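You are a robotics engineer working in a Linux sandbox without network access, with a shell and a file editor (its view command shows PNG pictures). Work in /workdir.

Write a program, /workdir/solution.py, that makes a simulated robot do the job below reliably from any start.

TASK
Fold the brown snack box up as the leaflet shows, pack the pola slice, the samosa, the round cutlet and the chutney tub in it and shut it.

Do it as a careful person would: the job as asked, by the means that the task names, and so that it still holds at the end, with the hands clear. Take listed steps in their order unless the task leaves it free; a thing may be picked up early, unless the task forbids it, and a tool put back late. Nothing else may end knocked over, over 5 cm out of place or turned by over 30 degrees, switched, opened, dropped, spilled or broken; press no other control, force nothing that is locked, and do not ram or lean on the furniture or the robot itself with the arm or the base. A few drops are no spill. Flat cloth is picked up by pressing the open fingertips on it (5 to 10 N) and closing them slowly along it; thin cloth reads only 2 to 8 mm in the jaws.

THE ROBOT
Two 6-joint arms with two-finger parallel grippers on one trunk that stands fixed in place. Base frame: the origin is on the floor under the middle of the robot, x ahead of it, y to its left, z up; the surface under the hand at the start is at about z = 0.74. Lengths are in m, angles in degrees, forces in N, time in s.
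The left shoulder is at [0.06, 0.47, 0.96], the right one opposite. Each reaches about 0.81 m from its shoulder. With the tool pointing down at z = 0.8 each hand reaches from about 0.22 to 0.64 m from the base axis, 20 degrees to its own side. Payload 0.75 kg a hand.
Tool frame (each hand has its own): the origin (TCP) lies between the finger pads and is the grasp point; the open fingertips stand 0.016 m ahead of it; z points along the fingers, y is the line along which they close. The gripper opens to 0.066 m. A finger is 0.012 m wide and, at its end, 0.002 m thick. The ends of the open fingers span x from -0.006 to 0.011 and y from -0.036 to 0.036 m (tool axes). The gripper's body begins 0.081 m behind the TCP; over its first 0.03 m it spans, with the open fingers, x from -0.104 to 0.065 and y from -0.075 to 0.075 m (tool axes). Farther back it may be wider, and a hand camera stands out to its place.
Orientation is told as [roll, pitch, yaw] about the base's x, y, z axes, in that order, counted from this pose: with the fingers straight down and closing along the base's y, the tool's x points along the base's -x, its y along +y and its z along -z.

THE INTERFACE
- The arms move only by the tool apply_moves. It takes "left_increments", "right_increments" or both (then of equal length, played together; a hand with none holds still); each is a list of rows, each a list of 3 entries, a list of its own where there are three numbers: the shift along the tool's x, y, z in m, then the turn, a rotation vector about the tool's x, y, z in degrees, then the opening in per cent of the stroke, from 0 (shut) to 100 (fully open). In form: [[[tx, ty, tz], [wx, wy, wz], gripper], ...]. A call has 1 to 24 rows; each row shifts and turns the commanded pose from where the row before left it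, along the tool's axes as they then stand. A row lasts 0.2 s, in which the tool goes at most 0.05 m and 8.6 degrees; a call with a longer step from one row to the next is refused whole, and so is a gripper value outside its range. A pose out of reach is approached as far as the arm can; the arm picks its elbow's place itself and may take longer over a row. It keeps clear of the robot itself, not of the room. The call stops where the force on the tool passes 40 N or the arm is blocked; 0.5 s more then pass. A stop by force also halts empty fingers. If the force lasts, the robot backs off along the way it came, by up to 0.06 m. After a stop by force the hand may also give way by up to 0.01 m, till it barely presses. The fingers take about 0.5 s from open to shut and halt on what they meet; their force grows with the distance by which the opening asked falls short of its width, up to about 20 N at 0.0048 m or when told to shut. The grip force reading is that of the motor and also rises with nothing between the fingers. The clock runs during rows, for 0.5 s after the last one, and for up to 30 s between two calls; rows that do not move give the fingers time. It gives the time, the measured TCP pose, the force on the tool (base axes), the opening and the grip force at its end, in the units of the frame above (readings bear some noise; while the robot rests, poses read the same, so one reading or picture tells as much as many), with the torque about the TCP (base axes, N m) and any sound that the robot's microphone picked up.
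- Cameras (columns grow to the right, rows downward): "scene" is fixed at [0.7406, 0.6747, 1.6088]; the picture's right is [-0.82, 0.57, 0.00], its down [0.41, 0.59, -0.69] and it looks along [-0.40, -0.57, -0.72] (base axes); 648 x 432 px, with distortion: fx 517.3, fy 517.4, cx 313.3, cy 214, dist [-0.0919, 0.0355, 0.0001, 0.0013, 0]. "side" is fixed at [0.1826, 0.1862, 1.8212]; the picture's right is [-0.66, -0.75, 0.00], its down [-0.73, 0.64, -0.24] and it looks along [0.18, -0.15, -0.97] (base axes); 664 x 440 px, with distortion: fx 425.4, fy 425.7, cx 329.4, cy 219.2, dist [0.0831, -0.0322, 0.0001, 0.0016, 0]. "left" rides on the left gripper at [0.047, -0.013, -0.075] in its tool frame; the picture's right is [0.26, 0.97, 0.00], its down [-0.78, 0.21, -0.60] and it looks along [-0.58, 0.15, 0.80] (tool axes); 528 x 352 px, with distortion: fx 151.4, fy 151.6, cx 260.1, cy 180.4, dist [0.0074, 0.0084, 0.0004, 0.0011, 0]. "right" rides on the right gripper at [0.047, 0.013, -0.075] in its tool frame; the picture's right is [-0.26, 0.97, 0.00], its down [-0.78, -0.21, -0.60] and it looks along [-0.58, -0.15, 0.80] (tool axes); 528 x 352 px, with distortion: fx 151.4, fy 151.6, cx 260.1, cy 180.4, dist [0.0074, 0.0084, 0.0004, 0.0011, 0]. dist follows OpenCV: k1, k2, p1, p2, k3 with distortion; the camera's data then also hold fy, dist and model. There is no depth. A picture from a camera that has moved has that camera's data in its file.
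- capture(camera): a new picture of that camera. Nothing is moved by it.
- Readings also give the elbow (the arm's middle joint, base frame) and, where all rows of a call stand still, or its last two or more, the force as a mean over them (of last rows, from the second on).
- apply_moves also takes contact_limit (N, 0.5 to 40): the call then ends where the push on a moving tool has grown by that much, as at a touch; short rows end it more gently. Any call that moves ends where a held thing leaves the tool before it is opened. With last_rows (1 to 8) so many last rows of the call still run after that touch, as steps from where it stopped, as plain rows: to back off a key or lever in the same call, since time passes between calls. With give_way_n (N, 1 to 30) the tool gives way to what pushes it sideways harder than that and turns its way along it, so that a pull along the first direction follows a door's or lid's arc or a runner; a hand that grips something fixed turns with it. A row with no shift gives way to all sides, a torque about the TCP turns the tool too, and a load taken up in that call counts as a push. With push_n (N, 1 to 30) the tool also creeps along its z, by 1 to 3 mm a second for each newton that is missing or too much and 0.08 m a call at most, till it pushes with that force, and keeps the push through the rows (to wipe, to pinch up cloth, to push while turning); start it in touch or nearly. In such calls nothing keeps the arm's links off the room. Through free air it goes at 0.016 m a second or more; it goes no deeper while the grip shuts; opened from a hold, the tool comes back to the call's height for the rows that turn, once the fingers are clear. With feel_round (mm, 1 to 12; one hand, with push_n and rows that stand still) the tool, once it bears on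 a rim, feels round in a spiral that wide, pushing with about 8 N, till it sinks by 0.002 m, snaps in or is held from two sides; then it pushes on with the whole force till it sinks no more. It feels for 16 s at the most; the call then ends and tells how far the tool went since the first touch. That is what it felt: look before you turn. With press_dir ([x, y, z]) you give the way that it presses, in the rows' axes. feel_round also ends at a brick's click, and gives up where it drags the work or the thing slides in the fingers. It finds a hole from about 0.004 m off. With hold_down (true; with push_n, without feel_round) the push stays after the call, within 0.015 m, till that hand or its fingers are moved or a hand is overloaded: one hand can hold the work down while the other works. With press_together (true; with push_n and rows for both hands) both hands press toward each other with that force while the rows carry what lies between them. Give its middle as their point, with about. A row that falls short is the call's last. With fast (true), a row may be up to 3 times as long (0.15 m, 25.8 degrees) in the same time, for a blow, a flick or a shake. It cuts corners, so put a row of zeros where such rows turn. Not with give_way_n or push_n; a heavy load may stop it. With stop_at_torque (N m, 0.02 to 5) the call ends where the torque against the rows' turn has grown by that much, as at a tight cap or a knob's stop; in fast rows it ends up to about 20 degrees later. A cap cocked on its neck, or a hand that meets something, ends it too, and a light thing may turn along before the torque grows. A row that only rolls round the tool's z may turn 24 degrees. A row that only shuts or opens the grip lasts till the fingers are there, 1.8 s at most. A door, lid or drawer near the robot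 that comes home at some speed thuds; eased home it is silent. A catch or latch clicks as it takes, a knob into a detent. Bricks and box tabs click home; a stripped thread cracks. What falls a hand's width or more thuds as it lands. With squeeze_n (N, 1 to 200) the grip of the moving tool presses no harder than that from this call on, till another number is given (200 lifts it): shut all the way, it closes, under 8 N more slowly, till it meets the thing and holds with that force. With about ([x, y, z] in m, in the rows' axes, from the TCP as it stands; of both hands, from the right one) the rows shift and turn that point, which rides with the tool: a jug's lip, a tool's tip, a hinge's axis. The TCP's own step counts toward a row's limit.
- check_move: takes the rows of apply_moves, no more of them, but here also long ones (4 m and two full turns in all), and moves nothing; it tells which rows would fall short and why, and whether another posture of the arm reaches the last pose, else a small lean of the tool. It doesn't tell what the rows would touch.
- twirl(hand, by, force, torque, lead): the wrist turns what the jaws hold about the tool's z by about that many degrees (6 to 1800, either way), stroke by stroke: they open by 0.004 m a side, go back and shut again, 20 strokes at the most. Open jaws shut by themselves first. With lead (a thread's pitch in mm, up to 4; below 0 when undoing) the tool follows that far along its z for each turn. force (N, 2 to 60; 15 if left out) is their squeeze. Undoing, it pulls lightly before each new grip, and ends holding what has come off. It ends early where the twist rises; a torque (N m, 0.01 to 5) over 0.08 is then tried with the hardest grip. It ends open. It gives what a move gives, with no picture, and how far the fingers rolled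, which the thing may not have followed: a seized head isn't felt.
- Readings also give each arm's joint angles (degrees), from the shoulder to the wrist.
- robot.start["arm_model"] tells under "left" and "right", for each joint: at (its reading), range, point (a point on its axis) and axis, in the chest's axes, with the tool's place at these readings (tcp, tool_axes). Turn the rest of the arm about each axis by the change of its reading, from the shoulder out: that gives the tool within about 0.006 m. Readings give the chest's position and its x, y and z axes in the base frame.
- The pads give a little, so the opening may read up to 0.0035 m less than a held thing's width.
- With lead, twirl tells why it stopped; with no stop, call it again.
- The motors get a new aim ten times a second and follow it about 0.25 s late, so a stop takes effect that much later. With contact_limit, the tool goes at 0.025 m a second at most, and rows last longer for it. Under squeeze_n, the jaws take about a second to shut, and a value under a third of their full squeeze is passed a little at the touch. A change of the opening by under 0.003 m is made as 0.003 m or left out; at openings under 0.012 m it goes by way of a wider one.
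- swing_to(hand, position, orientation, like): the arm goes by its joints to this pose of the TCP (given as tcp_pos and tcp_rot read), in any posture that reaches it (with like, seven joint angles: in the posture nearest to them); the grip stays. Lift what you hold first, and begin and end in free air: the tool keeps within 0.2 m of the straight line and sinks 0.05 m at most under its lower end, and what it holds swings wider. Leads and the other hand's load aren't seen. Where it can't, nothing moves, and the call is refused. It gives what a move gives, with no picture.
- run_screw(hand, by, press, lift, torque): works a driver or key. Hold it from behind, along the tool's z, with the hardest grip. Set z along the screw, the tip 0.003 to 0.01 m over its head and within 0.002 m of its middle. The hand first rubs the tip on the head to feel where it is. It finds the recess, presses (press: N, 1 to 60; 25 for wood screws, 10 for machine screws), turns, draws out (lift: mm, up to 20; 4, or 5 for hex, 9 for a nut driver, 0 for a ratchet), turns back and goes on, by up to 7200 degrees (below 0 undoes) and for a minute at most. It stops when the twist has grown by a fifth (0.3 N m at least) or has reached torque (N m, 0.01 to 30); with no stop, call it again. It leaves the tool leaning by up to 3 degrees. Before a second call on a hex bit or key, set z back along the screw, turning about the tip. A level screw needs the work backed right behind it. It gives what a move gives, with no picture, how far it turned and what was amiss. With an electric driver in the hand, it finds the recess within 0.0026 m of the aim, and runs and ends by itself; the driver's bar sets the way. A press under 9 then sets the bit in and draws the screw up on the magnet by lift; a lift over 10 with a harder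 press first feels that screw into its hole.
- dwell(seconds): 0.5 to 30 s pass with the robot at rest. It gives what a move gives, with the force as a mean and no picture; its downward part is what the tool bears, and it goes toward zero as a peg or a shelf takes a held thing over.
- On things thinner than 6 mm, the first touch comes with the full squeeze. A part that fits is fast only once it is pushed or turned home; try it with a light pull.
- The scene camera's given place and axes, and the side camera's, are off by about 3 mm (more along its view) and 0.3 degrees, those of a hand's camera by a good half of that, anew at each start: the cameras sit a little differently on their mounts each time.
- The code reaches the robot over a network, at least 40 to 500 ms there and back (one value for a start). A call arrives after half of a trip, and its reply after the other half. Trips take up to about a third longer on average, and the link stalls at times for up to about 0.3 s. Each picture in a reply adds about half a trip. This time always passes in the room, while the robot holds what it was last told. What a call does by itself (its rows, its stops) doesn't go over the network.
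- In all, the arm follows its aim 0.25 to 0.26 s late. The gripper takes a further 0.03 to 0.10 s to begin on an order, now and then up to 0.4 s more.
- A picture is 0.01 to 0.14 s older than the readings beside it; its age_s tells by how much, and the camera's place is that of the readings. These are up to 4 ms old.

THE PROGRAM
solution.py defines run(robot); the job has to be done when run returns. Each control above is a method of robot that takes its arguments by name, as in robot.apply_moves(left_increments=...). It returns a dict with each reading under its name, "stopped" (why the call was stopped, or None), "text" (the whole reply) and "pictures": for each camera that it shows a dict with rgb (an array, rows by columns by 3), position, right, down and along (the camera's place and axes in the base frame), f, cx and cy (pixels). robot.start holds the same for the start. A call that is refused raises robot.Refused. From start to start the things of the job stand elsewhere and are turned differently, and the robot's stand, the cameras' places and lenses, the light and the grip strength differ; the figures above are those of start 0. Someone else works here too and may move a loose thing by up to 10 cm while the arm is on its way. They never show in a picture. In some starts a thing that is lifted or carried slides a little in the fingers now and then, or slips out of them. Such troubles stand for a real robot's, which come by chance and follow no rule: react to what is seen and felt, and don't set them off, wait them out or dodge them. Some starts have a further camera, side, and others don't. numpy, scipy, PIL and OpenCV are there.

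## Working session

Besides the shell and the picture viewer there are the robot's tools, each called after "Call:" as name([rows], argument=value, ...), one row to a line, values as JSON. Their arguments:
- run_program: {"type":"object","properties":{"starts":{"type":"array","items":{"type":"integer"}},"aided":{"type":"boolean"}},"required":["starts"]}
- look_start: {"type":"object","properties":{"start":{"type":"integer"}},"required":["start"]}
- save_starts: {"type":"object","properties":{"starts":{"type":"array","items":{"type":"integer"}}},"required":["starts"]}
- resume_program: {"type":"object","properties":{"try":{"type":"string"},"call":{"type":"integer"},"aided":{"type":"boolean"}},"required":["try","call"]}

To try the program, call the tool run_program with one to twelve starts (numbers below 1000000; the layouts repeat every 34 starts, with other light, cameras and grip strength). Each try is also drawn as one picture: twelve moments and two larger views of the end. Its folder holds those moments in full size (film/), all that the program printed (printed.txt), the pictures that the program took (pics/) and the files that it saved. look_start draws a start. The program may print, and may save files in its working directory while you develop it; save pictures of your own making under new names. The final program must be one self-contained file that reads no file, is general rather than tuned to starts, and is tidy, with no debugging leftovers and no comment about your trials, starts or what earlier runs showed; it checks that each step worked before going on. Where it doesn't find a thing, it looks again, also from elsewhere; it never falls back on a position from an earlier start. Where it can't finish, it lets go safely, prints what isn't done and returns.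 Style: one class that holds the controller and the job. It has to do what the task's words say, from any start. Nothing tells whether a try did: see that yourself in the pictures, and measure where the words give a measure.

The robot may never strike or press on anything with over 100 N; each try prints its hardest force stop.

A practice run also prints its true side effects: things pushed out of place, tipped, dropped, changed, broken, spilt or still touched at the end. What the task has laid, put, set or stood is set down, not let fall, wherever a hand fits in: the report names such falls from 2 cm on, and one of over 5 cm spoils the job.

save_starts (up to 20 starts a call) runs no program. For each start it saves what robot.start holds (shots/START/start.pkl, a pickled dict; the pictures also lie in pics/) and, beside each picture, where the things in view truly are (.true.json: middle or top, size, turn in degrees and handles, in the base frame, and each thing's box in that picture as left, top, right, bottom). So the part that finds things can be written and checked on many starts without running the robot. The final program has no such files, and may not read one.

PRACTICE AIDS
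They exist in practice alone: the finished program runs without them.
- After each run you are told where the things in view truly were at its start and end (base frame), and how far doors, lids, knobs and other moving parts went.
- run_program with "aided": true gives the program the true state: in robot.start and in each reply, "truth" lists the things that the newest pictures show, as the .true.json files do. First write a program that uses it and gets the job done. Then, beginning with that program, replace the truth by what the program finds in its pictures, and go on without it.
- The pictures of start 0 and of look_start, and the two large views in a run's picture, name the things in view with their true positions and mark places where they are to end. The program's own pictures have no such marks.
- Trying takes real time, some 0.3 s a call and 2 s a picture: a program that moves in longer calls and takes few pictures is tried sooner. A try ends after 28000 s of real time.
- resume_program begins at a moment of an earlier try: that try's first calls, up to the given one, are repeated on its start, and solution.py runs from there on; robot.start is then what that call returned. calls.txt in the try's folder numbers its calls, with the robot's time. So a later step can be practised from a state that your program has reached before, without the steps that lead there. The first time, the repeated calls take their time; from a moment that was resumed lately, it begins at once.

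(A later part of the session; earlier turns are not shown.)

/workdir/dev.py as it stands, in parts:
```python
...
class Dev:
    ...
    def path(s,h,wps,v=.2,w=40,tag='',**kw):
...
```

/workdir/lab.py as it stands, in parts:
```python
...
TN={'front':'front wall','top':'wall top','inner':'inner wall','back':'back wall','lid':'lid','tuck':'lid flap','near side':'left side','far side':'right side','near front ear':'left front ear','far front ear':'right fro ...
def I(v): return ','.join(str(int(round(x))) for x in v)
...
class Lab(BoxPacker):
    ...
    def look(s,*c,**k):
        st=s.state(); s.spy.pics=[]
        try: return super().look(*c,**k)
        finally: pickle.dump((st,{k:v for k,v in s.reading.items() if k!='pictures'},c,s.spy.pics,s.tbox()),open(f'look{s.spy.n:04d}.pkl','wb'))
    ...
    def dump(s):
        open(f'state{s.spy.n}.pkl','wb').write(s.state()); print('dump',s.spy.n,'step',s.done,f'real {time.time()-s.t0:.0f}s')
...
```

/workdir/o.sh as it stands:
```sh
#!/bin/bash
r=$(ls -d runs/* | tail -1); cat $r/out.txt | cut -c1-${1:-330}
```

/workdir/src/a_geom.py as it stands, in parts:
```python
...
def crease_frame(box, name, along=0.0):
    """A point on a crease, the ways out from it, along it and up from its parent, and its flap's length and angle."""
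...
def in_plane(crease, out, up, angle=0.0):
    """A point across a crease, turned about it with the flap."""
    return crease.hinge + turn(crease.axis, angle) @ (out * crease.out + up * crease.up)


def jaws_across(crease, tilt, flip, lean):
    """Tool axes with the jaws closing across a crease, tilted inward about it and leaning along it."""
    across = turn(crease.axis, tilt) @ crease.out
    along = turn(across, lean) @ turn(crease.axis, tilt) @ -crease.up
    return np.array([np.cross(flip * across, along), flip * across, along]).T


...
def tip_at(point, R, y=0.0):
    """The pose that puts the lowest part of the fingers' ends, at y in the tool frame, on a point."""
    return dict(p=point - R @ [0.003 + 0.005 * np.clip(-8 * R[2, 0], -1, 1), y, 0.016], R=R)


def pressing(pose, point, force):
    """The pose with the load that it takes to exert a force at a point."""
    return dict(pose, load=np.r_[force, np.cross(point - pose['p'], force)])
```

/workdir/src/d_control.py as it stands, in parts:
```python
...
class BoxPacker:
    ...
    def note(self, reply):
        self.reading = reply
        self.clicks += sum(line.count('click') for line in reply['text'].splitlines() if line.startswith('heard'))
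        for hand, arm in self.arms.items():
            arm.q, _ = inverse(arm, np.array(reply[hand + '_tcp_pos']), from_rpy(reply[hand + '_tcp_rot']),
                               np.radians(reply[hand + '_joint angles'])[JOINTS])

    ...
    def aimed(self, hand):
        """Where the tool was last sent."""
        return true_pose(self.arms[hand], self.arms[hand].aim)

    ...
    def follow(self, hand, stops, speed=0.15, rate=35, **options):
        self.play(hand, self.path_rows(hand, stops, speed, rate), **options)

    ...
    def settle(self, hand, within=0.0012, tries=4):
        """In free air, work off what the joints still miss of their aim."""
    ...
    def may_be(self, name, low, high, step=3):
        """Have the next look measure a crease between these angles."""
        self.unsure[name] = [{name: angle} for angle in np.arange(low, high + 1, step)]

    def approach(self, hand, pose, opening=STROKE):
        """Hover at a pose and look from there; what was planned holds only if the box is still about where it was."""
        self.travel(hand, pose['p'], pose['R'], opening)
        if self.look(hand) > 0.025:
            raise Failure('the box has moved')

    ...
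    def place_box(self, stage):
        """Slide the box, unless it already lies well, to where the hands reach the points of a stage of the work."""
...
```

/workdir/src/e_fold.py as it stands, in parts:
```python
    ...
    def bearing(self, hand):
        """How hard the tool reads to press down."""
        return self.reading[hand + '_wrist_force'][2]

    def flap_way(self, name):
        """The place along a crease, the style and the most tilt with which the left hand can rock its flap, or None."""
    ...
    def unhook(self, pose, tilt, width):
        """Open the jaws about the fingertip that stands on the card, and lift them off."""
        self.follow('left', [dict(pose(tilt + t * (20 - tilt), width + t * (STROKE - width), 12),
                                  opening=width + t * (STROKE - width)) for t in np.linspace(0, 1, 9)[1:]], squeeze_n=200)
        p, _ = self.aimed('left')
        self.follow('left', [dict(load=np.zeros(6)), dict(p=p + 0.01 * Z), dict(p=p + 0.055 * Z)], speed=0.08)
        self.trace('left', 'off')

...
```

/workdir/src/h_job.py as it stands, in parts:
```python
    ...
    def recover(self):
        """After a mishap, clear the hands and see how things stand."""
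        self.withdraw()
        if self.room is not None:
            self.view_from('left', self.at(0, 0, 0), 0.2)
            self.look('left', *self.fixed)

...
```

```bash
cd /workdir; cat > solution.py <<'EOF'
import sys; sys.path.insert(0,'/workdir')
from lab import *
def run(robot):
    s=Lab(robot,'069_start17',25); hand='left'; name='far side'
    Lab.accept=BoxPacker.accept
    def fs(): return s.spy.T[TN[name]]['now']
    for k,(inset,dt,sq,press,top) in enumerate(((.002,None,15,30,16),(.002,0,15,30,16),(.002,0,8,30,16),(.009,0,8,30,14),(.009,0.7,8,30,14),(.009,-.5,8,30,14),(.009,0,15,30,42))):
        along,style,most=s.flap_way(name); crease=crease_frame(s.box,name,along)
        s.approach(hand,tip_at(in_plane(crease,.0185,.066),jaws_across(crease,0,*style)))
        (flip,lean),crease=style,crease_frame(s.box,name,along); edge=.0475
        def pose(tilt,opening,force,inner=-inset,outward=0.):
            point=in_plane(crease,inner,CARD/2+max(0,np.radians(-3.4-tilt)*opening))
            return pressing(tip_at(point,jaws_across(crease,tilt,flip,lean),-flip*opening/2),point+outward*crease.out,-force*Z)
        def M(): return np.dot(s.reading['left_ft_torque'],crease.axis)
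        def st():
            r=s.reading; return f"F{r['left_wrist_force'][2]:.0f} M{M():.2f} o{r['left_opening']*1e3:.1f} g{r['left_grasp_force']:.0f} a{fs():.1f}"
        wide=min(STROKE,edge+inset+.01); inn=-inset-.005; t0=-3 if dt is None else -6.5
        start=pose(t0,wide,0,inn); out=[]
        try:
            s.follow(hand,[dict(start,p=start['p']+.006*Z,opening=wide)],speed=.08); s.settle(hand); out=[f'M{M():.2f}']
            s.follow(hand,[start,dict(pose(t0,wide,7,inn,.02),rows=2),dict(opening=edge+inset,rows=3),dict(load=pose(t0,edge+inset,press-12,-inset,.012)['load'],rows=2)],speed=.03); out.append(st())
            if dt is not None:
                ms=[M()]
                while t0<0 and ms[-1]>ms[0]-.55:
                    t0+=.5; s.follow(hand,[pose(t0,edge+inset,press-12,-inset,.012)]); ms.append(M())
                out.append(f't0 {t0} '+I(np.array(ms)*100)); t0+=dt
            force=press+np.clip(press-12-s.bearing(hand),-14,8)
            s.follow(hand,[dict(pose(t0,edge+inset,force,-inset,.006),rows=2),dict(opening=edge-.012,rows=3)],squeeze_n=sq); out.append(st())
            w=s.reading['left_opening']+.002; aa=[]
            for t in np.arange(t0+4,top+2,4):
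                f=np.arcsin((edge+inset)/edge*np.sin(np.radians(t-t0))); ww=w-(edge+inset-abs(inset+edge*np.exp(1j*f)))
                s.follow(hand,[pose(t,ww,force+np.interp(t,[-3,15,42],[0,3,-6]))]); aa.append(f'{t:.0f}:{fs():.1f}/{s.reading["left_opening"]*1e3:.0f}')
            out.append(' '.join(aa))
            if top>20: s.unhook(pose,t,s.reading['left_opening']+.002)
            else: s.follow(hand,[dict(opening=STROKE,rows=2),dict(load=np.zeros(6)),dict(p=s.aimed(hand)[0]+.03*Z)],squeeze_n=200)
            out.append(f'a{fs():.1f}')
        except Failure as f: out.append(str(f)); s.recover()
        print((inset,dt,sq,press),' | '.join(out))
EOF
```

```text
(no output)
```

Call:
resume_program(try="runs/069_start17", call=25, aided=true)

```text
start 17: the program ran to its end; ended at 253 s after 145 calls; force stops 1, the hardest at 40 N; side effects: none; picture: runs/071_start17/film.png
truly, at the start (base frame, m): brown snack box middle [0.393, 0.122, 0.741], turned 32.0 degrees; pola slice middle [0.539, -0.193, 0.761], turned -101.0 degrees; brown snack box inside top [0.392, 0.124, 0.743], turned 32.0 degrees; samosa middle [0.458, -0.177, 0.759], turned -101.0 degrees; round cutlet middle [0.375, -0.16, 0.759], turned 79.0 degrees; chutney tub middle [0.294, -0.144, 0.761], turned -101.0 degrees; small white board middle [0.416, -0.169, 0.745], turned -101.0 degrees; brown snack box left front ear middle [0.358, -0.05, 0.741], turned to -0.0 degrees (shut 90.0, open 0.0); brown snack box left side middle [0.291, 0.058, 0.741], turned to 0.0 degrees (shut 90.0, open 0.0); brown snack box back wall middle [0.327, 0.229, 0.741], turned to -0.0 degrees (shut 90.0, open 0.0); brown snack box left back ear middle [0.225, 0.165, 0.741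], turned to 0.0 degrees (shut 90.0, open 0.0); brown snack box inner wall middle [0.488, -0.031, 0.741], turned to 0.0 degrees (shut 90.0, open 0.0); brown snack box wall top middle [0.474, -0.008, 0.741], turned to -0.0 degrees (shut 90.0, open 0.0); brown snack box front wall middle [0.46, 0.015, 0.741], turned to -0.0 degrees (shut 90.0, open 0.0); brown snack box right side middle [0.496, 0.186, 0.741], turned to 0.0 degrees (shut 90.0, open 0.0); brown snack box right back ear middle [0.429, 0.292, 0.741], turned to 0.0 degrees (shut 90.0, open 0.0)
truly, at the end (base frame, m): brown snack box middle [0.371, 0.123, 0.741], turned 32.0 degrees; pola slice middle [0.539, -0.193, 0.761], turned -101.0 degrees; brown snack box inside top [0.37, 0.125, 0.743], turned 32.0 degrees; samosa middle [0.458, -0.177, 0.759], turned -101.0 degrees; round cutlet middle [0.375, -0.16, 0.759], turned 79.0 degrees; chutney tub middle [0.294, -0.144, 0.761], turned -101.0 degrees; brown snack box right side middle [0.472, 0.188, 0.748], turned to 16.2 degrees (shut 90.0, open 0.0); brown snack box right back ear middle [0.405, 0.293, 0.748], turned to 0.4 degrees (shut 90.0, open 0.0); brown snack box right front ear middle [0.54, 0.08, 0.748], turned to 0.3 degrees (shut 90.0, open 0.0); brown snack box back wall middle [0.304, 0.23, 0.742], turned to 0.0 degrees (shut 90.0, open 0.0); brown snack box front wall middle [0.439, 0.017, 0.742], turned to 0.3 degrees (shut 90.0, open 0.0); brown snack box wall top middle [0.453, -0.006, 0.742], turned to -0.0 degrees (shut 90.0, open 0.0); brown snack box inner wall middle [0.468, -0.028, 0.742], turned to -0.0 degrees (shut 90.0, open 0.0); brown snack box left side middle [0.269, 0.059, 0.742], turned to 0.1 degrees (shut 90.0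, open 0.0); brown snack box right lid wing middle [0.331, 0.394, 0.742], turned to 0.0 degrees (shut 90.0, open 0.0); snack box leaflet middle [0.731, 0.106, 0.873], turned -86.0 degrees
truly, parts that move: brown snack box left front ear turns from 90 (shut) to 0 (open) degrees: -0 at the start, -0 to 0.3 on the way, 0.3 at the end; brown snack box left side turns from 90 (shut) to 0 (open) degrees: 0 at the start, 0 to 0.1 on the way, 0.1 at the end; brown snack box back wall turns from 90 (shut) to 0 (open) degrees: -0 at the start, -0 to 0.1 on the way, 0 at the end; brown snack box left back ear turns from 90 (shut) to 0 (open) degrees: 0 at the start, 0 to 0.2 on the way, 0.2 at the end; brown snack box inner wall turns from 90 (shut) to 0 (open) degrees: 0 at the start, 0 to 0 on the way, -0 at the end; brown snack box wall top turns from 90 (shut) to 0 (open) degrees: -0 at the start, -0 to -0 on the way, -0 at the end; brown snack box front wall turns from 90 (shut) to 0 (open) degrees: -0 at the start, -0 to 0.3 on the way, 0.3 at the end; brown snack box right side turns from 90 (shut) to 0 (open) degrees: 0 at the start, 0 to 42.6 on the way, 16.2 at the end
```

```bash
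cd /workdir; ./o.sh 420 | head -30
```

```text
(0.002, None, 15, 30) M-0.00 | F17 M-0.36 o51.1 g4 a0.0 | F24 M-0.67 o50.7 g16 a0.1 | 1:4.3/50 5:8.5/50 9:12.5/50 13:0.1/34 17:0.1/34 | a0.3
(0.002, 0, 15, 30) M-0.00 | F18 M0.43 o49.8 g0 a0.3 | t0 -3.5 43,21,22,20,17,18,-19 | F24 M-0.56 o48.4 g13 a0.3 | 0:3.7/48 4:8.4/48 8:11.6/48 12:15.1/48 16:0.7/36 | a0.8
(0.002, 0, 8, 30) M-0.03 | F16 M0.31 o49.1 g0 a0.8 | t0 -3.5 31,19,17,15,20,16,-29 | F27 M-0.72 o48.9 g8 a0.9 | 0:4.5/49 4:8.8/49 8:12.3/48 12:15.7/48 16:1.2/36 | a1.3
   !! 98 apply_moves stopped in row 1 (left hand): the force on the tool passed its limit at 40 N (the readings []
(0.009, 0, 8, 30) M-0.01 | F17 M0.42 o56.6 g0 a1.3 | t0 -3.0 42,29,26,20,23,22,10,-36 | F26 M-0.88 o56.0 g8 a1.6 | 1:5.9/56 5:10.4/56 9:15.0/55 13:1.5/41 | the left arm was stopped
(0.009, 0.7, 8, 30) M0.01 | F17 M0.44 o56.1 g0 a1.6 | t0 -3.5 44,20,22,20,23,23,-12 | F24 M-0.69 o55.3 g6 a2.0 | 1:6.3/55 5:10.8/55 9:14.5/55 13:1.5/36 | a1.6
(0.009, -0.5, 8, 30) M-0.06 | F18 M0.52 o56.3 g0 a1.6 | t0 -3.5 52,21,26,22,16,19,-6 | F31 M0.27 o54.5 g8 a1.7 | 0:5.8/54 4:10.2/54 8:13.5/54 12:17.3/54 | a2.0
170 off l 116,-2,82 e 3,1,-2 F 0,0,-3 o 65.9 fs=16 T=371,123,32
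(0.009, 0, 15, 30) M0.04 | F16 M0.41 o56.3 g0 a2.0 | t0 -3.5 41,22,16,19,19,18,-27 | F23 M-0.45 o54.3 g13 a2.0 | 0:6.2/54 4:10.8/54 8:14.8/54 12:19.4/53 16:23.6/53 20:24.9/46 24:27.4/45 28:30.8/45 32:34.7/45 36:38.8/45 40:42.6/45 | a16.2
```

```bash
cd /workdir; cat > exp1.py <<'EOF'
from lab import *
def trial(s,name,inset,dt,sq,press,top,hold=0):
    hand='left'
    def fs(): return s.spy.T[TN[name]]['now']
    way=s.flap_way(name)
    if way is None: print(name,'no way'); return False
    along,style,most=way; crease=crease_frame(s.box,name,along); edge=crease.length
    s.approach(hand,tip_at(in_plane(crease,edge-.029,.066),jaws_across(crease,0,*style)))
    (flip,lean),crease=style,crease_frame(s.box,name,along)
    def pose(tilt,opening,force,inner=-inset,outward=0.):
        point=in_plane(crease,inner,CARD/2+max(0,np.radians(-3.4-tilt)*opening))
        return pressing(tip_at(point,jaws_across(crease,tilt,flip,lean),-flip*opening/2),point+outward*crease.out,-force*Z)
    def M(): return np.dot(s.reading['left_ft_torque'],crease.axis)
    def rt():
        y=s.pose(hand)[1][:,1]*flip; return np.degrees(np.arctan2(y[2],y@crease.out))
    def st():
        r=s.reading; return f"F{r['left_wrist_force'][2]:.0f} M{M():.2f} o{r['left_opening']*1e3:.1f} g{r['left_grasp_force']:.0f} a{fs():.1f} t{rt():.1f}"
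    wide=min(STROKE,edge+inset+.01); inn=-inset-.005; t0=-6.5
    start=pose(t0,wide,0,inn); out=[]
    try:
        s.follow(hand,[dict(start,p=start['p']+.006*Z,opening=wide)],speed=.08); s.settle(hand)
        s.follow(hand,[start,dict(pose(t0,wide,7,inn,.02),rows=2),dict(opening=edge+inset,rows=3),dict(load=pose(t0,edge+inset,16,-inset,.025)['load'],rows=2)],speed=.03)
        ms=[M()]
        while t0<0 and (len(ms)<3 or ms[-1]>ms[1]-.22):
            t0+=.5; s.follow(hand,[pose(t0,edge+inset,16,-inset,.025)]); ms.append(M())
        out.append(f't0 {t0} '+I(np.array(ms)*100)); t0+=dt
        force=press+np.clip(16-s.bearing(hand),-10,8)
        s.follow(hand,[dict(pose(t0,edge+inset,force,-inset,.025),rows=2),dict(opening=edge-.012,rows=6)],squeeze_n=sq); out.append(st())
        w=s.reading['left_opening']+.002; aa=[]
        for t in np.arange(t0+4,min(top,most)+2,4):
            f=np.arcsin((edge+inset)/edge*np.sin(np.radians(t-t0))); ww=w-(edge+inset-abs(inset+edge*np.exp(1j*f)))
            s.follow(hand,[pose(t,ww,force)]); aa.append(f'{t:.0f}({rt()-t:.1f}):{fs():.1f}/{s.reading["left_opening"]*1e3:.0f}')
            if fs()<t-6: break
        out.append(' '.join(aa))
        if hold: s.follow(hand,[dict(rows=hold)]); out.append(f'a{fs():.1f}')
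        s.unhook(pose,t,s.reading['left_opening']+.002)
        out.append(f'a{fs():.1f}')
    except Failure as f: out.append(str(f)); s.recover()
    print(name,style,(inset,dt,sq,press),' | '.join(out)); s.may_be(name,0,45); s.look(hand)
    return True
def series(s,params):
    Lab.accept=BoxPacker.accept; Lab.trace=lambda *a:None
    for name in ('far side','near side','inner','far wing','near wing','tuck'):
        if params and trial(s,name,*params[0]): params.pop(0)
EOF
cat > solution.py <<'EOF'
import sys; sys.path.insert(0,'/workdir')
from exp1 import *
def run(robot):
    s=Lab(robot,'069_start0',25)
    series(s,[(.009,-.5,6,22,42),(.009,-.5,9,22,42),(.009,0,6,22,42),(.009,0,4,22,42),(.009,0,9,22,42),(.009,-.5,4,22,42)])
EOF
```

```text
(no output)
```

Call:
resume_program(try="runs/069_start0", call=25, aided=true)

```text
start 0: the program ran to its end; ended at 229 s after 104 calls; force stops 0; side effects: none; picture: runs/072_start0/film.png
truly, at the start (base frame, m): brown snack box middle [0.388, 0.13, 0.741], turned 22.0 degrees; pola slice middle [0.659, -0.175, 0.761], turned -89.0 degrees; brown snack box inside top [0.387, 0.132, 0.743], turned 22.0 degrees; samosa middle [0.577, -0.178, 0.759], turned -89.0 degrees; round cutlet middle [0.492, -0.18, 0.759], turned 91.0 degrees; chutney tub middle [0.409, -0.182, 0.761], turned -89.0 degrees; brown snack box left side middle [0.275, 0.086, 0.741], turned to 0.0 degrees (shut 90.0, open 0.0); brown snack box front wall middle [0.434, 0.013, 0.741], turned to -0.0 degrees (shut 90.0, open 0.0); brown snack box back wall middle [0.341, 0.247, 0.741], turned to -0.0 degrees (shut 90.0, open 0.0); brown snack box left front ear middle [0.322, -0.033, 0.741], turned to -0.0 degrees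 (shut 90.0, open 0.0); brown snack box left back ear middle [0.23, 0.202, 0.741], turned to 0.0 degrees (shut 90.0, open 0.0); brown snack box wall top middle [0.444, -0.012, 0.741], turned to -0.0 degrees (shut 90.0, open 0.0); brown snack box right side middle [0.5, 0.174, 0.741], turned to 0.0 degrees (shut 90.0, open 0.0); brown snack box inner wall middle [0.454, -0.037, 0.741], turned to 0.0 degrees (shut 90.0, open 0.0); brown snack box right front ear middle [0.547, 0.056, 0.741], turned to -0.0 degrees (shut 90.0, open 0.0); brown snack box right back ear middle [0.454, 0.291, 0.741], turned to 0.0 degrees (shut 90.0, open 0.0)
truly, at the end (base frame, m): brown snack box middle [0.383, 0.13, 0.741], turned 22.0 degrees; pola slice middle [0.659, -0.175, 0.761], turned -89.0 degrees; brown snack box inside top [0.382, 0.132, 0.743], turned 22.0 degrees; samosa middle [0.577, -0.178, 0.759], turned -89.0 degrees; round cutlet middle [0.492, -0.18, 0.759], turned 91.0 degrees; chutney tub middle [0.409, -0.182, 0.761], turned -89.0 degrees; brown snack box lid flap middle [0.246, 0.466, 0.742], turned to 1.0 degrees (shut 90.0, open 0.0); brown snack box lid middle [0.29, 0.358, 0.741], turned to -0.0 degrees (shut 90.0, open 0.0); brown snack box right lid wing middle [0.392, 0.403, 0.742], turned to 0.2 degrees (shut 90.0, open 0.0); brown snack box left lid wing middle [0.186, 0.319, 0.741], turned to -0.0 degrees (shut 90.0, open 0.0); brown snack box back wall middle [0.335, 0.246, 0.741], turned to 0.0 degrees (shut 90.0, open 0.0); brown snack box right back ear middle [0.447, 0.291, 0.742], turned to 0.1 degrees (shut 90.0, open 0.0); brown snack box left back ear middle [0.225, 0.201, 0.748], turned to 0.1 degrees (shut 90.0, open 0.0); brown snack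 box right side middle [0.495, 0.175, 0.742], turned to 0.3 degrees (shut 90.0, open 0.0); brown snack box left side middle [0.272, 0.085, 0.748], turned to 15.2 degrees (shut 90.0, open 0.0); green napkin middle [0.638, -0.414, 0.763], its own corners [[0.653, -0.417, 0.741], [0.671, -0.31, 0.741], [0.606, -0.345, 0.754], [0.621, -0.533, 0.741]], 23% lying open
truly, parts that move: brown snack box left side turns from 90 (shut) to 0 (open) degrees: 0 at the start, 0 to 39.9 on the way, 15.2 at the end; brown snack box front wall turns from 90 (shut) to 0 (open) degrees: -0 at the start, -0 to 0.1 on the way, 0.1 at the end; brown snack box back wall turns from 90 (shut) to 0 (open) degrees: -0 at the start, -0.1 to 0.1 on the way, 0 at the end; brown snack box left front ear turns from 90 (shut) to 0 (open) degrees: -0 at the start, -0 to -0 on the way, 0 at the end; brown snack box left back ear turns from 90 (shut) to 0 (open) degrees: 0 at the start, 0 to 0.1 on the way, 0.1 at the end; brown snack box wall top turns from 90 (shut) to 0 (open) degrees: -0 at the start, -0 to -0 on the way, -0 at the end; brown snack box right side turns from 90 (shut) to 0 (open) degrees: 0 at the start, 0 to 9.1 on the way, 0.3 at the end; brown snack box inner wall turns from 90 (shut) to 0 (open) degrees: 0 at the start, 0 to 0 on the way, -0 at the end
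```

```bash
cd /workdir; ./o.sh 420 | head -30
```

```text
far side (1, 0) (0.009, -0.5, 6, 22) t0 -3.0 38,18,19,20,16,12,-2,-27 | F24 M0.23 o55.0 g6 a0.0 t-3.5 | 0(-0.3):4.2/55 4(-0.1):9.1/54 8(-0.4):0.0/51 | a0.3
near side (-1, -10) (0.009, -0.5, 9, 22) t0 -2.5 48,46,50,41,52,48,39,33,-13 | F24 M0.10 o48.0 g8 a0.1 t-2.8 | 1(0.5):4.1/48 5(0.2):7.8/48 9(0.1):11.7/48 13(0.2):15.9/48 17(-0.1):19.6/48 21(-0.3):23.6/47 25(-0.1):28.0/47 29(-0.4):31.8/47 33(-0.4):35.8/47 37(-0.4):39.9/46 | a15.3
inner no way
far wing (1, 10) (0.009, 0, 6, 22) t0 0.0 20,-10,8,5,6,11,8,-11,-13,-15,-16,-15,-6,-17 | F12 M0.07 o39.0 g4 a-0.0 t-0.5 | 4(-0.8):0.1/28 8(-1.0):0.1/28 | a0.1
near wing no way
tuck (1, 20) (0.009, 0, 4, 22) t0 -3.5 34,29,23,20,24,29,0 | F20 M0.02 o47.6 g5 a0.1 t-3.1 | 0(0.4):5.1/47 4(0.4):1.1/38 8(0.2):1.0/29 | a1.0
```

```bash
cd /workdir; python - <<'EOF'
s=open('exp1.py').read()
s=s.replace("if hold: s.follow(hand,[dict(rows=hold)]); out.append(f'a{fs():.1f}')","if hold: s.note(s.robot.dwell(seconds=hold)); out.append(st())")
s=s.replace("        s.unhook(pose,t,s.reading['left_opening']+.002)\n","        if top>20: s.unhook(pose,t,s.reading['left_opening']+.002)\n        else: s.follow(hand,[dict(opening=STROKE,rows=2),dict(load=np.zeros(6)),dict(p=s.aimed(hand)[0]+.03*Z)],squeeze_n=200)\n")
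s=s.replace("; s.may_be(name,0,45); s.look(hand)","; top>20 and (s.may_be(name,0,45), s.look(hand))")
open('exp1.py','w').write(s)
EOF
cat > solution.py <<'EOF'
import sys; sys.path.insert(0,'/workdir')
from exp1 import *
def run(robot):
    s=Lab(robot,'069_start17',25)
    Lab.accept=BoxPacker.accept; Lab.trace=lambda *a:None
    t=time.time()
    trial(s,'far side',.002,0,11,26,7,30); print(time.time()-t)
    trial(s,'far side',.002,0,11,26,7,30); print(time.time()-t)
    trial(s,'far side',.002,0,11,26,42)
    trial(s,'far wing',.002,0,11,26,42)
    trial(s,'inner',.002,0,11,26,42)
    trial(s,'near side',.002,0,11,26,42)
    trial(s,'tuck',.002,0,11,26,42)
EOF
```

```text
(no output)
```

Call:
resume_program(try="runs/069_start17", call=25, aided=true)

```text
start 17: the program ran to its end; ended at 251 s after 98 calls; force stops 0; side effects: none; picture: runs/073_start17/film.png
truly, at the start (base frame, m): brown snack box middle [0.393, 0.122, 0.741], turned 32.0 degrees; pola slice middle [0.539, -0.193, 0.761], turned -101.0 degrees; brown snack box inside top [0.392, 0.124, 0.743], turned 32.0 degrees; samosa middle [0.458, -0.177, 0.759], turned -101.0 degrees; round cutlet middle [0.375, -0.16, 0.759], turned 79.0 degrees; chutney tub middle [0.294, -0.144, 0.761], turned -101.0 degrees; small white board middle [0.416, -0.169, 0.745], turned -101.0 degrees; brown snack box left front ear middle [0.358, -0.05, 0.741], turned to -0.0 degrees (shut 90.0, open 0.0); brown snack box left side middle [0.291, 0.058, 0.741], turned to 0.0 degrees (shut 90.0, open 0.0); brown snack box back wall middle [0.327, 0.229, 0.741], turned to -0.0 degrees (shut 90.0, open 0.0); brown snack box left back ear middle [0.225, 0.165, 0.741], turned to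 0.0 degrees (shut 90.0, open 0.0); brown snack box inner wall middle [0.488, -0.031, 0.741], turned to 0.0 degrees (shut 90.0, open 0.0); brown snack box wall top middle [0.474, -0.008, 0.741], turned to -0.0 degrees (shut 90.0, open 0.0); brown snack box front wall middle [0.46, 0.015, 0.741], turned to -0.0 degrees (shut 90.0, open 0.0); brown snack box right side middle [0.496, 0.186, 0.741], turned to 0.0 degrees (shut 90.0, open 0.0); brown snack box right back ear middle [0.429, 0.292, 0.741], turned to 0.0 degrees (shut 90.0, open 0.0)
truly, at the end (base frame, m): brown snack box middle [0.378, 0.124, 0.741], turned 32.0 degrees; pola slice middle [0.539, -0.193, 0.761], turned -101.0 degrees; brown snack box inside top [0.377, 0.126, 0.743], turned 32.0 degrees; samosa middle [0.458, -0.177, 0.759], turned -101.0 degrees; round cutlet middle [0.375, -0.16, 0.759], turned 79.0 degrees; chutney tub middle [0.294, -0.144, 0.761], turned -101.0 degrees; brown snack box left side middle [0.275, 0.061, 0.742], turned to 0.0 degrees (shut 90.0, open 0.0); brown snack box left front ear middle [0.343, -0.047, 0.742], turned to 0.3 degrees (shut 90.0, open 0.0); brown snack box left back ear middle [0.209, 0.167, 0.742], turned to 0.1 degrees (shut 90.0, open 0.0); brown snack box front wall middle [0.444, 0.018, 0.742], turned to 0.2 degrees (shut 90.0, open 0.0); brown snack box back wall middle [0.311, 0.231, 0.742], turned to 0.0 degrees (shut 90.0, open 0.0); brown snack box wall top middle [0.459, -0.006, 0.742], turned to -0.0 degrees (shut 90.0, open 0.0); brown snack box inner wall middle [0.473, -0.028, 0.742], turned to -0.0 degrees (shut 90.0, open 0.0); brown snack box right side middle [0.48, 0.188, 0.742], turned to 0.2 degrees (shut 90.0, open 0.0);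 brown snack box left lid wing middle [0.152, 0.278, 0.742], turned to 0.0 degrees (shut 90.0, open 0.0); small white board middle [0.416, -0.169, 0.745], turned -101.0 degrees
truly, parts that move: brown snack box left front ear turns from 90 (shut) to 0 (open) degrees: -0 at the start, -0 to 0.3 on the way, 0.3 at the end; brown snack box left side turns from 90 (shut) to 0 (open) degrees: 0 at the start, 0 to 0 on the way, 0 at the end; brown snack box back wall turns from 90 (shut) to 0 (open) degrees: -0 at the start, -0.1 to 0.1 on the way, 0 at the end; brown snack box left back ear turns from 90 (shut) to 0 (open) degrees: 0 at the start, 0 to 0.1 on the way, 0.1 at the end; brown snack box inner wall turns from 90 (shut) to 0 (open) degrees: 0 at the start, 0 to 0 on the way, -0 at the end; brown snack box wall top turns from 90 (shut) to 0 (open) degrees: -0 at the start, -0 to -0 on the way, -0 at the end; brown snack box front wall turns from 90 (shut) to 0 (open) degrees: -0 at the start, -0 to 0.2 on the way, 0.2 at the end; brown snack box right side turns from 90 (shut) to 0 (open) degrees: 0 at the start, 0 to 12.3 on the way, 0.2 at the end
```

```bash
cd /workdir; ./o.sh 420 | head -30
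```

```text
far side (1, 0) (0.002, 0, 11, 26) t0 -3.0 32,21,22,18,17,18,10,-34 | F21 M-0.54 o48.4 g10 a0.1 t-3.0 | 1(-0.3):3.9/48 5(-0.1):8.3/48 | F21 M-0.56 o47.7 g9 a8.2 t4.9 | a0.5
25.31773853302002
far side (1, 0) (0.002, 0, 11, 26) t0 -3.0 29,18,13,16,16,12,5,-23 | F21 M-0.49 o48.7 g9 a0.5 t-3.2 | 1(-0.3):4.6/49 5(-0.1):8.9/48 | F22 M-0.62 o48.2 g10 a8.8 t4.9 | a0.2
50.22073316574097
far side (1, 0) (0.002, 0, 11, 26) t0 -3.0 32,15,17,11,16,17,13,-29 | F20 M-0.55 o48.9 g9 a0.1 t-3.2 | 1(-0.4):4.2/49 5(-0.5):8.2/49 9(-0.4):12.3/48 13(-0.6):0.1/35 | a0.2
far wing (1, 10) (0.002, 0, 11, 26) t0 -3.5 34,10,8,13,9,-12,-15 | F15 M-0.26 o39.6 g10 a0.1 t-3.4 | 0(-0.1):4.0/40 4(-0.3):7.7/40 8(-0.0):11.2/39 12(-0.2):0.2/29 | a0.2
inner no way
near side (-1, -10) (0.002, 0, 11, 26) t0 -4.5 34,33,37,15,8 | F21 M0.12 o40.9 g9 a-0.0 t-3.4 | -0(1.2):-0.0/37 4(0.7):0.0/35 8(0.4):0.0/35 | a0.0
tuck no way
```

```bash
cd /workdir; cat > exp1.py <<'EOF'
from lab import *
def trial(s,name,lean,goal,sq,press,inset=.002,top=14):
    hand='left'
    def fs(): return s.spy.T[TN[name]]['now']
    way=s.flap_way(name)
    if way is None: print(name,'no way'); return False
    along,style,most=way; style=(style[0],style[1] if lean is None else lean); crease=crease_frame(s.box,name,along); edge=crease.length
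    s.approach(hand,tip_at(in_plane(crease,edge-.029,.066),jaws_across(crease,0,*style)))
    (flip,lean),crease=style,crease_frame(s.box,name,along)
    def pose(tilt,opening,force,inner=-inset,outward=0.):
        point=in_plane(crease,inner,CARD/2)
        return pressing(tip_at(point,jaws_across(crease,tilt,flip,lean),-flip*opening/2),point+outward*crease.out,-force*Z)
    def M(): return np.dot(s.reading['left_ft_torque'],crease.axis)
    def rt():
        y=s.pose(hand)[1][:,1]*flip; return np.degrees(np.arctan2(y[2],y@crease.out))
    def st():
        r=s.reading; return f"F{r['left_wrist_force'][2]:.0f} M{M():.2f} o{r['left_opening']*1e3:.1f} g{r['left_grasp_force']:.0f} a{fs():.1f} t{rt():.1f}"
    wide=min(STROKE,edge+inset+.01); inn=-inset-.005; t0=goal-1
    start=pose(t0,wide,0,inn); out=[]
    try:
        s.follow(hand,[dict(start,p=start['p']+.006*Z,opening=wide)],speed=.08); s.settle(hand)
        s.follow(hand,[start,dict(pose(t0,wide,7,inn,.02),rows=2),dict(opening=edge+inset,rows=3),dict(load=pose(t0,edge+inset,16,-inset,.025)['load'],rows=2)],speed=.03)
        force=press+np.clip(16-s.bearing(hand),-10,8); ts=[]
        for _ in range(5):
            s.follow(hand,[dict(pose(t0,edge+inset,force,-inset,.025),rows=2)]); ts.append(rt())
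            if rt()>goal-.15: break
            t0+=max(.25,goal-rt())
        out.append(I(np.array(ts)*10)+' '+st())
        s.follow(hand,[dict(opening=edge-.012,rows=6)],squeeze_n=sq); out.append(st())
        w=s.reading['left_opening']+.002; aa=[]; t=t0
        for t in ([6,8,10,12,14,16,20,26,34,42] if w>edge-.003 else []):
            if t>min(top,most): break
            s.follow(hand,[pose(t,w,force)],rate=25); aa.append(f'{rt():.1f}:{fs():.1f}')
            if fs()<t-6: break
        out.append(' '.join(aa))
        if t>20: s.unhook(pose,t,s.reading['left_opening']+.002)
        else: s.follow(hand,[dict(opening=STROKE,rows=2),dict(load=np.zeros(6)),dict(p=s.aimed(hand)[0]+.03*Z)],squeeze_n=200)
        out.append(f'a{fs():.1f}')
    except Failure as f: out.append(str(f)); s.recover()
    print(name,style,(goal,sq,press),' | '.join(out)); fs()>2 and (s.may_be(name,0,45), s.look(hand))
    return True
EOF
cat > solution.py <<'EOF'
import sys; sys.path.insert(0,'/workdir')
from exp1 import *
def run(robot):
    s=Lab(robot,'069_start17',25)
    Lab.accept=BoxPacker.accept; Lab.trace=lambda *a:None
    for a in ((0,-3.5,12,30),(10,-3.5,12,30),(-10,-3.5,12,30),(20,-3.5,12,30)): trial(s,'far side',*a,top=12)
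    for a in ((None,-3.8,12,30),(None,-4.2,12,30),(20,-3.8,12,30)): trial(s,'far wing',*a,top=12)
    for a in ((None,-3.,12,30),(None,-2.6,12,30)): trial(s,'near side',*a,top=12)
EOF
```

```text
(no output)
```

Call:
resume_program(try="runs/069_start17", call=25, aided=true)

```text
start 17: the program ran to its end; ended at 183 s after 73 calls; force stops 0; side effects: none; picture: runs/074_start17/film.png
truly, at the start (base frame, m): brown snack box middle [0.393, 0.122, 0.741], turned 32.0 degrees; pola slice middle [0.539, -0.193, 0.761], turned -101.0 degrees; brown snack box inside top [0.392, 0.124, 0.743], turned 32.0 degrees; samosa middle [0.458, -0.177, 0.759], turned -101.0 degrees; round cutlet middle [0.375, -0.16, 0.759], turned 79.0 degrees; chutney tub middle [0.294, -0.144, 0.761], turned -101.0 degrees; small white board middle [0.416, -0.169, 0.745], turned -101.0 degrees; brown snack box left front ear middle [0.358, -0.05, 0.741], turned to -0.0 degrees (shut 90.0, open 0.0); brown snack box left side middle [0.291, 0.058, 0.741], turned to 0.0 degrees (shut 90.0, open 0.0); brown snack box back wall middle [0.327, 0.229, 0.741], turned to -0.0 degrees (shut 90.0, open 0.0); brown snack box left back ear middle [0.225, 0.165, 0.741], turned to 0.0 degrees (shut 90.0, open 0.0); brown snack box inner wall middle [0.488, -0.031, 0.741], turned to 0.0 degrees (shut 90.0, open 0.0); brown snack box wall top middle [0.474, -0.008, 0.741], turned to -0.0 degrees (shut 90.0, open 0.0); brown snack box front wall middle [0.46, 0.015, 0.741], turned to -0.0 degrees (shut 90.0, open 0.0); brown snack box right side middle [0.496, 0.186, 0.741], turned to 0.0 degrees (shut 90.0, open 0.0); brown snack box right back ear middle [0.429,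 0.292, 0.741], turned to 0.0 degrees (shut 90.0, open 0.0)
truly, at the end (base frame, m): brown snack box middle [0.362, 0.107, 0.742], turned 35.0 degrees; pola slice middle [0.539, -0.193, 0.761], turned -101.0 degrees; brown snack box inside top [0.361, 0.109, 0.743], turned 35.0 degrees; samosa middle [0.458, -0.177, 0.759], turned -101.0 degrees; round cutlet middle [0.375, -0.161, 0.759], turned 79.0 degrees; chutney tub middle [0.294, -0.144, 0.761], turned -101.0 degrees; brown snack box right lid wing middle [0.308, 0.375, 0.742], turned to 0.1 degrees (shut 90.0, open 0.0); brown snack box lid middle [0.219, 0.308, 0.741], turned to 0.0 degrees (shut 90.0, open 0.0); brown snack box right back ear middle [0.388, 0.279, 0.742], turned to 0.4 degrees (shut 90.0, open 0.0); brown snack box lid flap middle [0.152, 0.403, 0.742], turned to 0.3 degrees (shut 90.0, open 0.0); brown snack box back wall middle [0.289, 0.21, 0.742], turned to -0.1 degrees (shut 90.0, open 0.0); brown snack box left lid wing middle [0.127, 0.247, 0.742], turned to 0.0 degrees (shut 90.0, open 0.0); brown snack box right side middle [0.46, 0.177, 0.742], turned to 0.2 degrees (shut 90.0, open 0.0); brown snack box left back ear middle [0.191, 0.14, 0.742], turned to 0.2 degrees (shut 90.0, open 0.0); green napkin middle [0.538, -0.414, 0.763], its own corners [[0.553, -0.417, 0.741], [0.571, -0.31, 0.741], [0.506, -0.345, 0.754], [0.521, -0.533, 0.741]], 23% lying open; brown snack box left side middle [0.263, 0.037, 0.742], turned to 0.0 degrees (shut 90.0, open 0.0)
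truly, parts that move: brown snack box left front ear turns from 90 (shut) to 0 (open) degrees: -0 at the start, -0 to -0 on the way, -0 at the end; brown snack box left side turns from 90 (shut) to 0 (open) degrees: 0 at the start, 0 to 0 on the way, 0 at the end; brown snack box back wall turns from 90 (shut) to 0 (open) degrees: -0 at the start, -0.1 to 0.1 on the way, -0.1 at the end; brown snack box left back ear turns from 90 (shut) to 0 (open) degrees: 0 at the start, 0 to 0.2 on the way, 0.2 at the end; brown snack box inner wall turns from 90 (shut) to 0 (open) degrees: 0 at the start, 0 to 0 on the way, -0 at the end; brown snack box wall top turns from 90 (shut) to 0 (open) degrees: -0 at the start, -0 to -0 on the way, -0 at the end; brown snack box front wall turns from 90 (shut) to 0 (open) degrees: -0 at the start, -0 to 0.2 on the way, 0.1 at the end; brown snack box right side turns from 90 (shut) to 0 (open) degrees: 0 at the start, 0 to 10.9 on the way, 0.2 at the end
```

```bash
cd /workdir; ./o.sh 420 | head -30
```

```text
far side (1, 0) (-3.5, 12, 30) -39,-35 F16 M0.37 o50.3 g2 a0.0 t-3.5 | F17 M-0.14 o45.4 g10 a0.0 t-3.4 | 5.8:9.1 7.8:10.9 9.9:0.1 | a0.1
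far side (1, 10) (-3.5, 12, 30) -42,-35 F18 M0.30 o50.3 g1 a0.1 t-3.5 | F19 M-0.14 o44.7 g10 a0.0 t-3.3 | 6.0:8.9 7.8:10.6 9.7:0.1 | a0.1
far side (1, -10) (-3.5, 12, 30) -39,-34 F14 M0.18 o50.1 g1 a0.1 t-3.4 | F17 M-0.17 o42.7 g9 a0.0 t-3.6 | 5.8:2.6 7.8:0.0 | a0.0
far side (1, 20) (-3.5, 12, 30) -40,-36 F17 M0.29 o49.6 g0 a0.0 t-3.6 | F19 M-0.30 o39.8 g10 a0.0 t-3.5 |  | a0.2
far wing (1, 20) (-3.8, 12, 30) -42,-40,-39 F12 M0.09 o41.6 g1 a0.0 t-3.9 | F12 M-0.27 o34.9 g10 a0.3 t-3.7 | 6.3:0.1 8.1:0.1 | a0.3
far wing (1, 20) (-4.2, 12, 30) -47,-43 F14 M0.26 o41.7 g0 a0.3 t-4.3 | F12 M-0.16 o32.1 g10 a0.3 t-4.4 |  | a0.1
far wing no way
near side no way
near side no way
```

```bash
cd /workdir; cat > exp1.py <<'EOF'
from lab import *
def trial(s,name,lean,goal,sq,press,L=0,sqs=(),inset=.004,top=14,ts_=(6,8,10,12,14,16,20,26,34,42)):
    hand='left'
    def fs(): return s.spy.T[TN[name]]['now']
    way=s.flap_way(name)
    if way is None: print(name,'no way'); return False
    along,style,most=way; style=(style[0],style[1] if lean is None else lean); crease=crease_frame(s.box,name,along); edge=crease.length
    s.approach(hand,tip_at(in_plane(crease,edge-.029,.066),jaws_across(crease,0,*style)))
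    (flip,lean),crease=style,crease_frame(s.box,name,along)
    def pose(tilt,opening,force,inner=-inset,outward=0.,L=0):
        point=in_plane(crease,inner,CARD/2)
        return pressing(tip_at(point,jaws_across(crease,tilt,flip,lean),-flip*opening/2),point+outward*crease.out,-force*Z-L*crease.out)
    def M(): return np.dot(s.reading['left_ft_torque'],crease.axis)
    def rt():
        y=s.pose(hand)[1][:,1]*flip; return np.degrees(np.arctan2(y[2],y@crease.out))
    def st():
        r=s.reading; return f"F{r['left_wrist_force'][2]:.0f} L{np.dot(r['left_wrist_force'],crease.out):.0f} M{M():.2f} o{r['left_opening']*1e3:.1f} g{r['left_grasp_force']:.0f} a{fs():.1f} t{rt():.1f}"
    wide=min(STROKE,edge+inset+.01); inn=-inset-.005; t0=goal
    start=pose(t0,wide,0,inn); out=[]
    try:
        s.follow(hand,[dict(start,p=start['p']+.006*Z,opening=wide)],speed=.08); s.settle(hand)
        s.follow(hand,[start,dict(pose(t0,wide,7,inn,.02),rows=2),dict(opening=edge+inset,rows=3),dict(load=pose(t0,edge+inset,press,-inset,.008)['load'],rows=4)],speed=.03)
        force=press; out.append(st())
        s.follow(hand,[dict(opening=edge-.012,rows=6)],squeeze_n=sq); out.append(st())
        w=s.reading['left_opening']+.002; aa=[]; t=t0
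        for t in (ts_ if w>edge-.003 else []):
            if t>min(top,most): break
            s.follow(hand,[pose(t,w,force,L=L)],rate=25); aa.append(f'{rt():.1f}:{fs():.1f}'+f"(L{np.dot(s.reading['left_wrist_force'],crease.out):.0f},g{s.reading['left_grasp_force']:.0f})")
            if fs()<t-6: break
        out.append(' '.join(aa))
        for q in sqs:
            if fs()<4: break
            s.follow(hand,[dict(rows=3)],squeeze_n=q); out.append(f"g{s.reading['left_grasp_force']:.0f} o{s.reading['left_opening']*1e3:.1f} a{fs():.1f}")
        if t>20: s.unhook(pose,t,s.reading['left_opening']+.002)
        else: s.follow(hand,[dict(opening=STROKE,rows=2),dict(load=np.zeros(6)),dict(p=s.aimed(hand)[0]+.03*Z)],squeeze_n=200)
        out.append(f'a{fs():.1f}')
    except Failure as f: out.append(str(f)); s.recover()
    print(name,style,(goal,sq,press,L),' | '.join(out)); fs()>2 and (s.may_be(name,0,45), s.look(hand))
    return True
EOF
cat > solution.py <<'EOF'
import sys; sys.path.insert(0,'/workdir')
from exp1 import *
def run(robot):
    s=Lab(robot,'069_start17',25)
    Lab.accept=BoxPacker.accept; Lab.trace=lambda *a:None
    trial(s,'far side',0,-3,10,29,0,(8,6,5,4,3,2),top=7)
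    trial(s,'far side',0,-3,10,29,0,(12,14,16,18,20,200),top=7)
    trial(s,'far side',0,-3,10,29,6,(8,6,5,4,3,2),top=7)
    trial(s,'far side',0,-3,10,29,6,top=14)
    trial(s,'far side',0,-3,15,29,6,top=14)
EOF
```

```text
(no output)
```

Call:
resume_program(try="runs/069_start17", call=25, aided=true)

```text
start 17: the program ran to its end; ended at 172 s after 73 calls; force stops 0; side effects: none; picture: runs/075_start17/film.png
truly, at the start (base frame, m): brown snack box middle [0.393, 0.122, 0.741], turned 32.0 degrees; pola slice middle [0.539, -0.193, 0.761], turned -101.0 degrees; brown snack box inside top [0.392, 0.124, 0.743], turned 32.0 degrees; samosa middle [0.458, -0.177, 0.759], turned -101.0 degrees; round cutlet middle [0.375, -0.16, 0.759], turned 79.0 degrees; chutney tub middle [0.294, -0.144, 0.761], turned -101.0 degrees; small white board middle [0.416, -0.169, 0.745], turned -101.0 degrees; brown snack box left front ear middle [0.358, -0.05, 0.741], turned to -0.0 degrees (shut 90.0, open 0.0); brown snack box left side middle [0.291, 0.058, 0.741], turned to 0.0 degrees (shut 90.0, open 0.0); brown snack box back wall middle [0.327, 0.229, 0.741], turned to -0.0 degrees (shut 90.0, open 0.0); brown snack box left back ear middle [0.225, 0.165, 0.741], turned to 0.0 degrees (shut 90.0, open 0.0); brown snack box inner wall middle [0.488, -0.031, 0.741], turned to 0.0 degrees (shut 90.0, open 0.0); brown snack box wall top middle [0.474, -0.008, 0.741], turned to -0.0 degrees (shut 90.0, open 0.0); brown snack box front wall middle [0.46, 0.015, 0.741], turned to -0.0 degrees (shut 90.0, open 0.0); brown snack box right side middle [0.496, 0.186, 0.741], turned to 0.0 degrees (shut 90.0, open 0.0); brown snack box right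 back ear middle [0.429, 0.292, 0.741], turned to 0.0 degrees (shut 90.0, open 0.0)
truly, at the end (base frame, m): brown snack box middle [0.36, 0.109, 0.741], turned 34.0 degrees; pola slice middle [0.539, -0.193, 0.761], turned -101.0 degrees; brown snack box inside top [0.359, 0.111, 0.743], turned 34.0 degrees; samosa middle [0.458, -0.177, 0.759], turned -101.0 degrees; round cutlet middle [0.375, -0.161, 0.759], turned 79.0 degrees; chutney tub middle [0.294, -0.144, 0.761], turned -101.0 degrees; brown snack box right side middle [0.46, 0.177, 0.743], turned to 3.3 degrees (shut 90.0, open 0.0); brown snack box right front ear middle [0.531, 0.071, 0.743], turned to 0.3 degrees (shut 90.0, open 0.0); brown snack box right back ear middle [0.389, 0.28, 0.743], turned to 0.1 degrees (shut 90.0, open 0.0); brown snack box front wall middle [0.431, 0.005, 0.742], turned to 0.4 degrees (shut 90.0, open 0.0); brown snack box back wall middle [0.289, 0.213, 0.742], turned to 0.1 degrees (shut 90.0, open 0.0); brown snack box wall top middle [0.446, -0.018, 0.742], turned to -0.0 degrees (shut 90.0, open 0.0); brown snack box inner wall middle [0.461, -0.04, 0.742], turned to -0.0 degrees (shut 90.0, open 0.0); brown snack box left side middle [0.26, 0.041, 0.742], turned to 0.2 degrees (shut 90.0, open 0.0); brown snack box right lid wing middle [0.312, 0.378, 0.742], turned to 0.1 degrees (shut 90.0, open 0.0); snack box leaflet middle [0.731, 0.106, 0.873], turned -86.0 degrees
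truly, parts that move: brown snack box left front ear turns from 90 (shut) to 0 (open) degrees: -0 at the start, -0 to 0.2 on the way, 0.2 at the end; brown snack box left side turns from 90 (shut) to 0 (open) degrees: 0 at the start, 0 to 0.2 on the way, 0.2 at the end; brown snack box back wall turns from 90 (shut) to 0 (open) degrees: -0 at the start, -0 to 0.2 on the way, 0.1 at the end; brown snack box left back ear turns from 90 (shut) to 0 (open) degrees: 0 at the start, 0 to 0.3 on the way, 0.3 at the end; brown snack box inner wall turns from 90 (shut) to 0 (open) degrees: 0 at the start, 0 to 0 on the way, -0 at the end; brown snack box wall top turns from 90 (shut) to 0 (open) degrees: -0 at the start, -0 to -0 on the way, -0 at the end; brown snack box front wall turns from 90 (shut) to 0 (open) degrees: -0 at the start, -0 to 0.4 on the way, 0.4 at the end; brown snack box right side turns from 90 (shut) to 0 (open) degrees: 0 at the start, 0 to 18.2 on the way, 3.3 at the end
```

```bash
cd /workdir; ./o.sh 420 | head -30
```

```text
far side (1, 0) (-3, 10, 29, 0) F23 L1 M-0.59 o51.5 g2 a0.0 t-3.1 | F26 L1 M-0.71 o51.2 g9 a0.1 t-3.1 | 5.5:9.5(L4,g8) | g8 o51.0 a9.6 | g8 o51.0 a9.6 | g7 o51.0 a10.2 | g4 o51.0 a9.6 | g4 o51.0 a9.6 | g4 o51.0 a9.6 | a0.0
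far side (1, 0) (-3, 10, 29, 0) F23 L1 M-0.66 o51.5 g1 a0.1 t-3.0 | F24 L1 M-0.67 o51.2 g9 a0.1 t-3.1 | 5.5:9.2(L3,g10) | g10 o50.5 a9.5 | g14 o49.8 a9.8 | g0 o37.0 a0.1 | a0.1
far side (1, 0) (-3, 10, 29, 6) F28 L2 M-0.91 o54.0 g7 a0.4 t-2.9 | F28 L2 M-0.80 o53.9 g9 a0.3 t-3.0 | 5.1:9.6(L8,g9) | g8 o53.5 a9.8 | g8 o53.5 a9.8 | g7 o53.5 a9.8 | g3 o53.6 a9.8 | g4 o53.6 a9.8 | g3 o53.6 a9.8 | a0.2
far side (1, 0) (-3, 10, 29, 6) F28 L1 M-0.48 o52.4 g3 a0.1 t-3.2 | F28 L2 M-0.64 o52.1 g9 a0.1 t-3.2 | 5.1:9.2(L9,g8) 7.1:11.5(L9,g10) 9.3:13.8(L10,g9) 10.9:15.6(L9,g9) 12.8:17.8(L9,g8) | a2.0
far side (1, 0) (-3, 15, 29, 6) F28 L1 M-0.62 o51.8 g3 a1.9 t-3.2 | F26 L-0 M-0.71 o51.4 g16 a2.0 t-3.2 | 5.6:11.4(L7,g15) 7.1:12.9(L8,g15) 9.1:15.1(L9,g15) 11.1:17.3(L8,g14) 13.1:18.2(L9,g15) | a3.3
```

```bash
cd /workdir; cat > solution.py <<'EOF'
import sys; sys.path.insert(0,'/workdir')
from exp1 import *
import itertools
def run(robot):
    s=Lab(robot); tr=Lab.trace; Lab.accept=BoxPacker.accept; Lab.trace=lambda *a:None
    s.go(1); s.place_box('blank'); s.dump()
    P=itertools.cycle([(10,29,6),(7,29,6),(7,29,0),(7,29,11)])
    for _ in range(int(s.box['p'][0]*1e4)%4): next(P)
    for name in ('far side','near side','far wing','inner','near wing','tuck'):
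        for k in range(3):
            if not trial(s,name,None,-3,*next(P),top=42,ts_=(9,14,22,32,42)) or s.spy.T[TN[name]]['now']>4: break
EOF
sed -i "s/aa.append(f'{rt():.1f}:{fs():.1f}'+f\"(L.*$/aa.append(f'{rt():.0f}:{fs():.0f}')/; s/force=press; out.append(st())/force=press/" exp1.py; grep -n "aa.append" exp1.py
```

```text
28:            s.follow(hand,[pose(t,w,force,L=L)],rate=25); aa.append(f'{rt():.0f}:{fs():.0f}')
```

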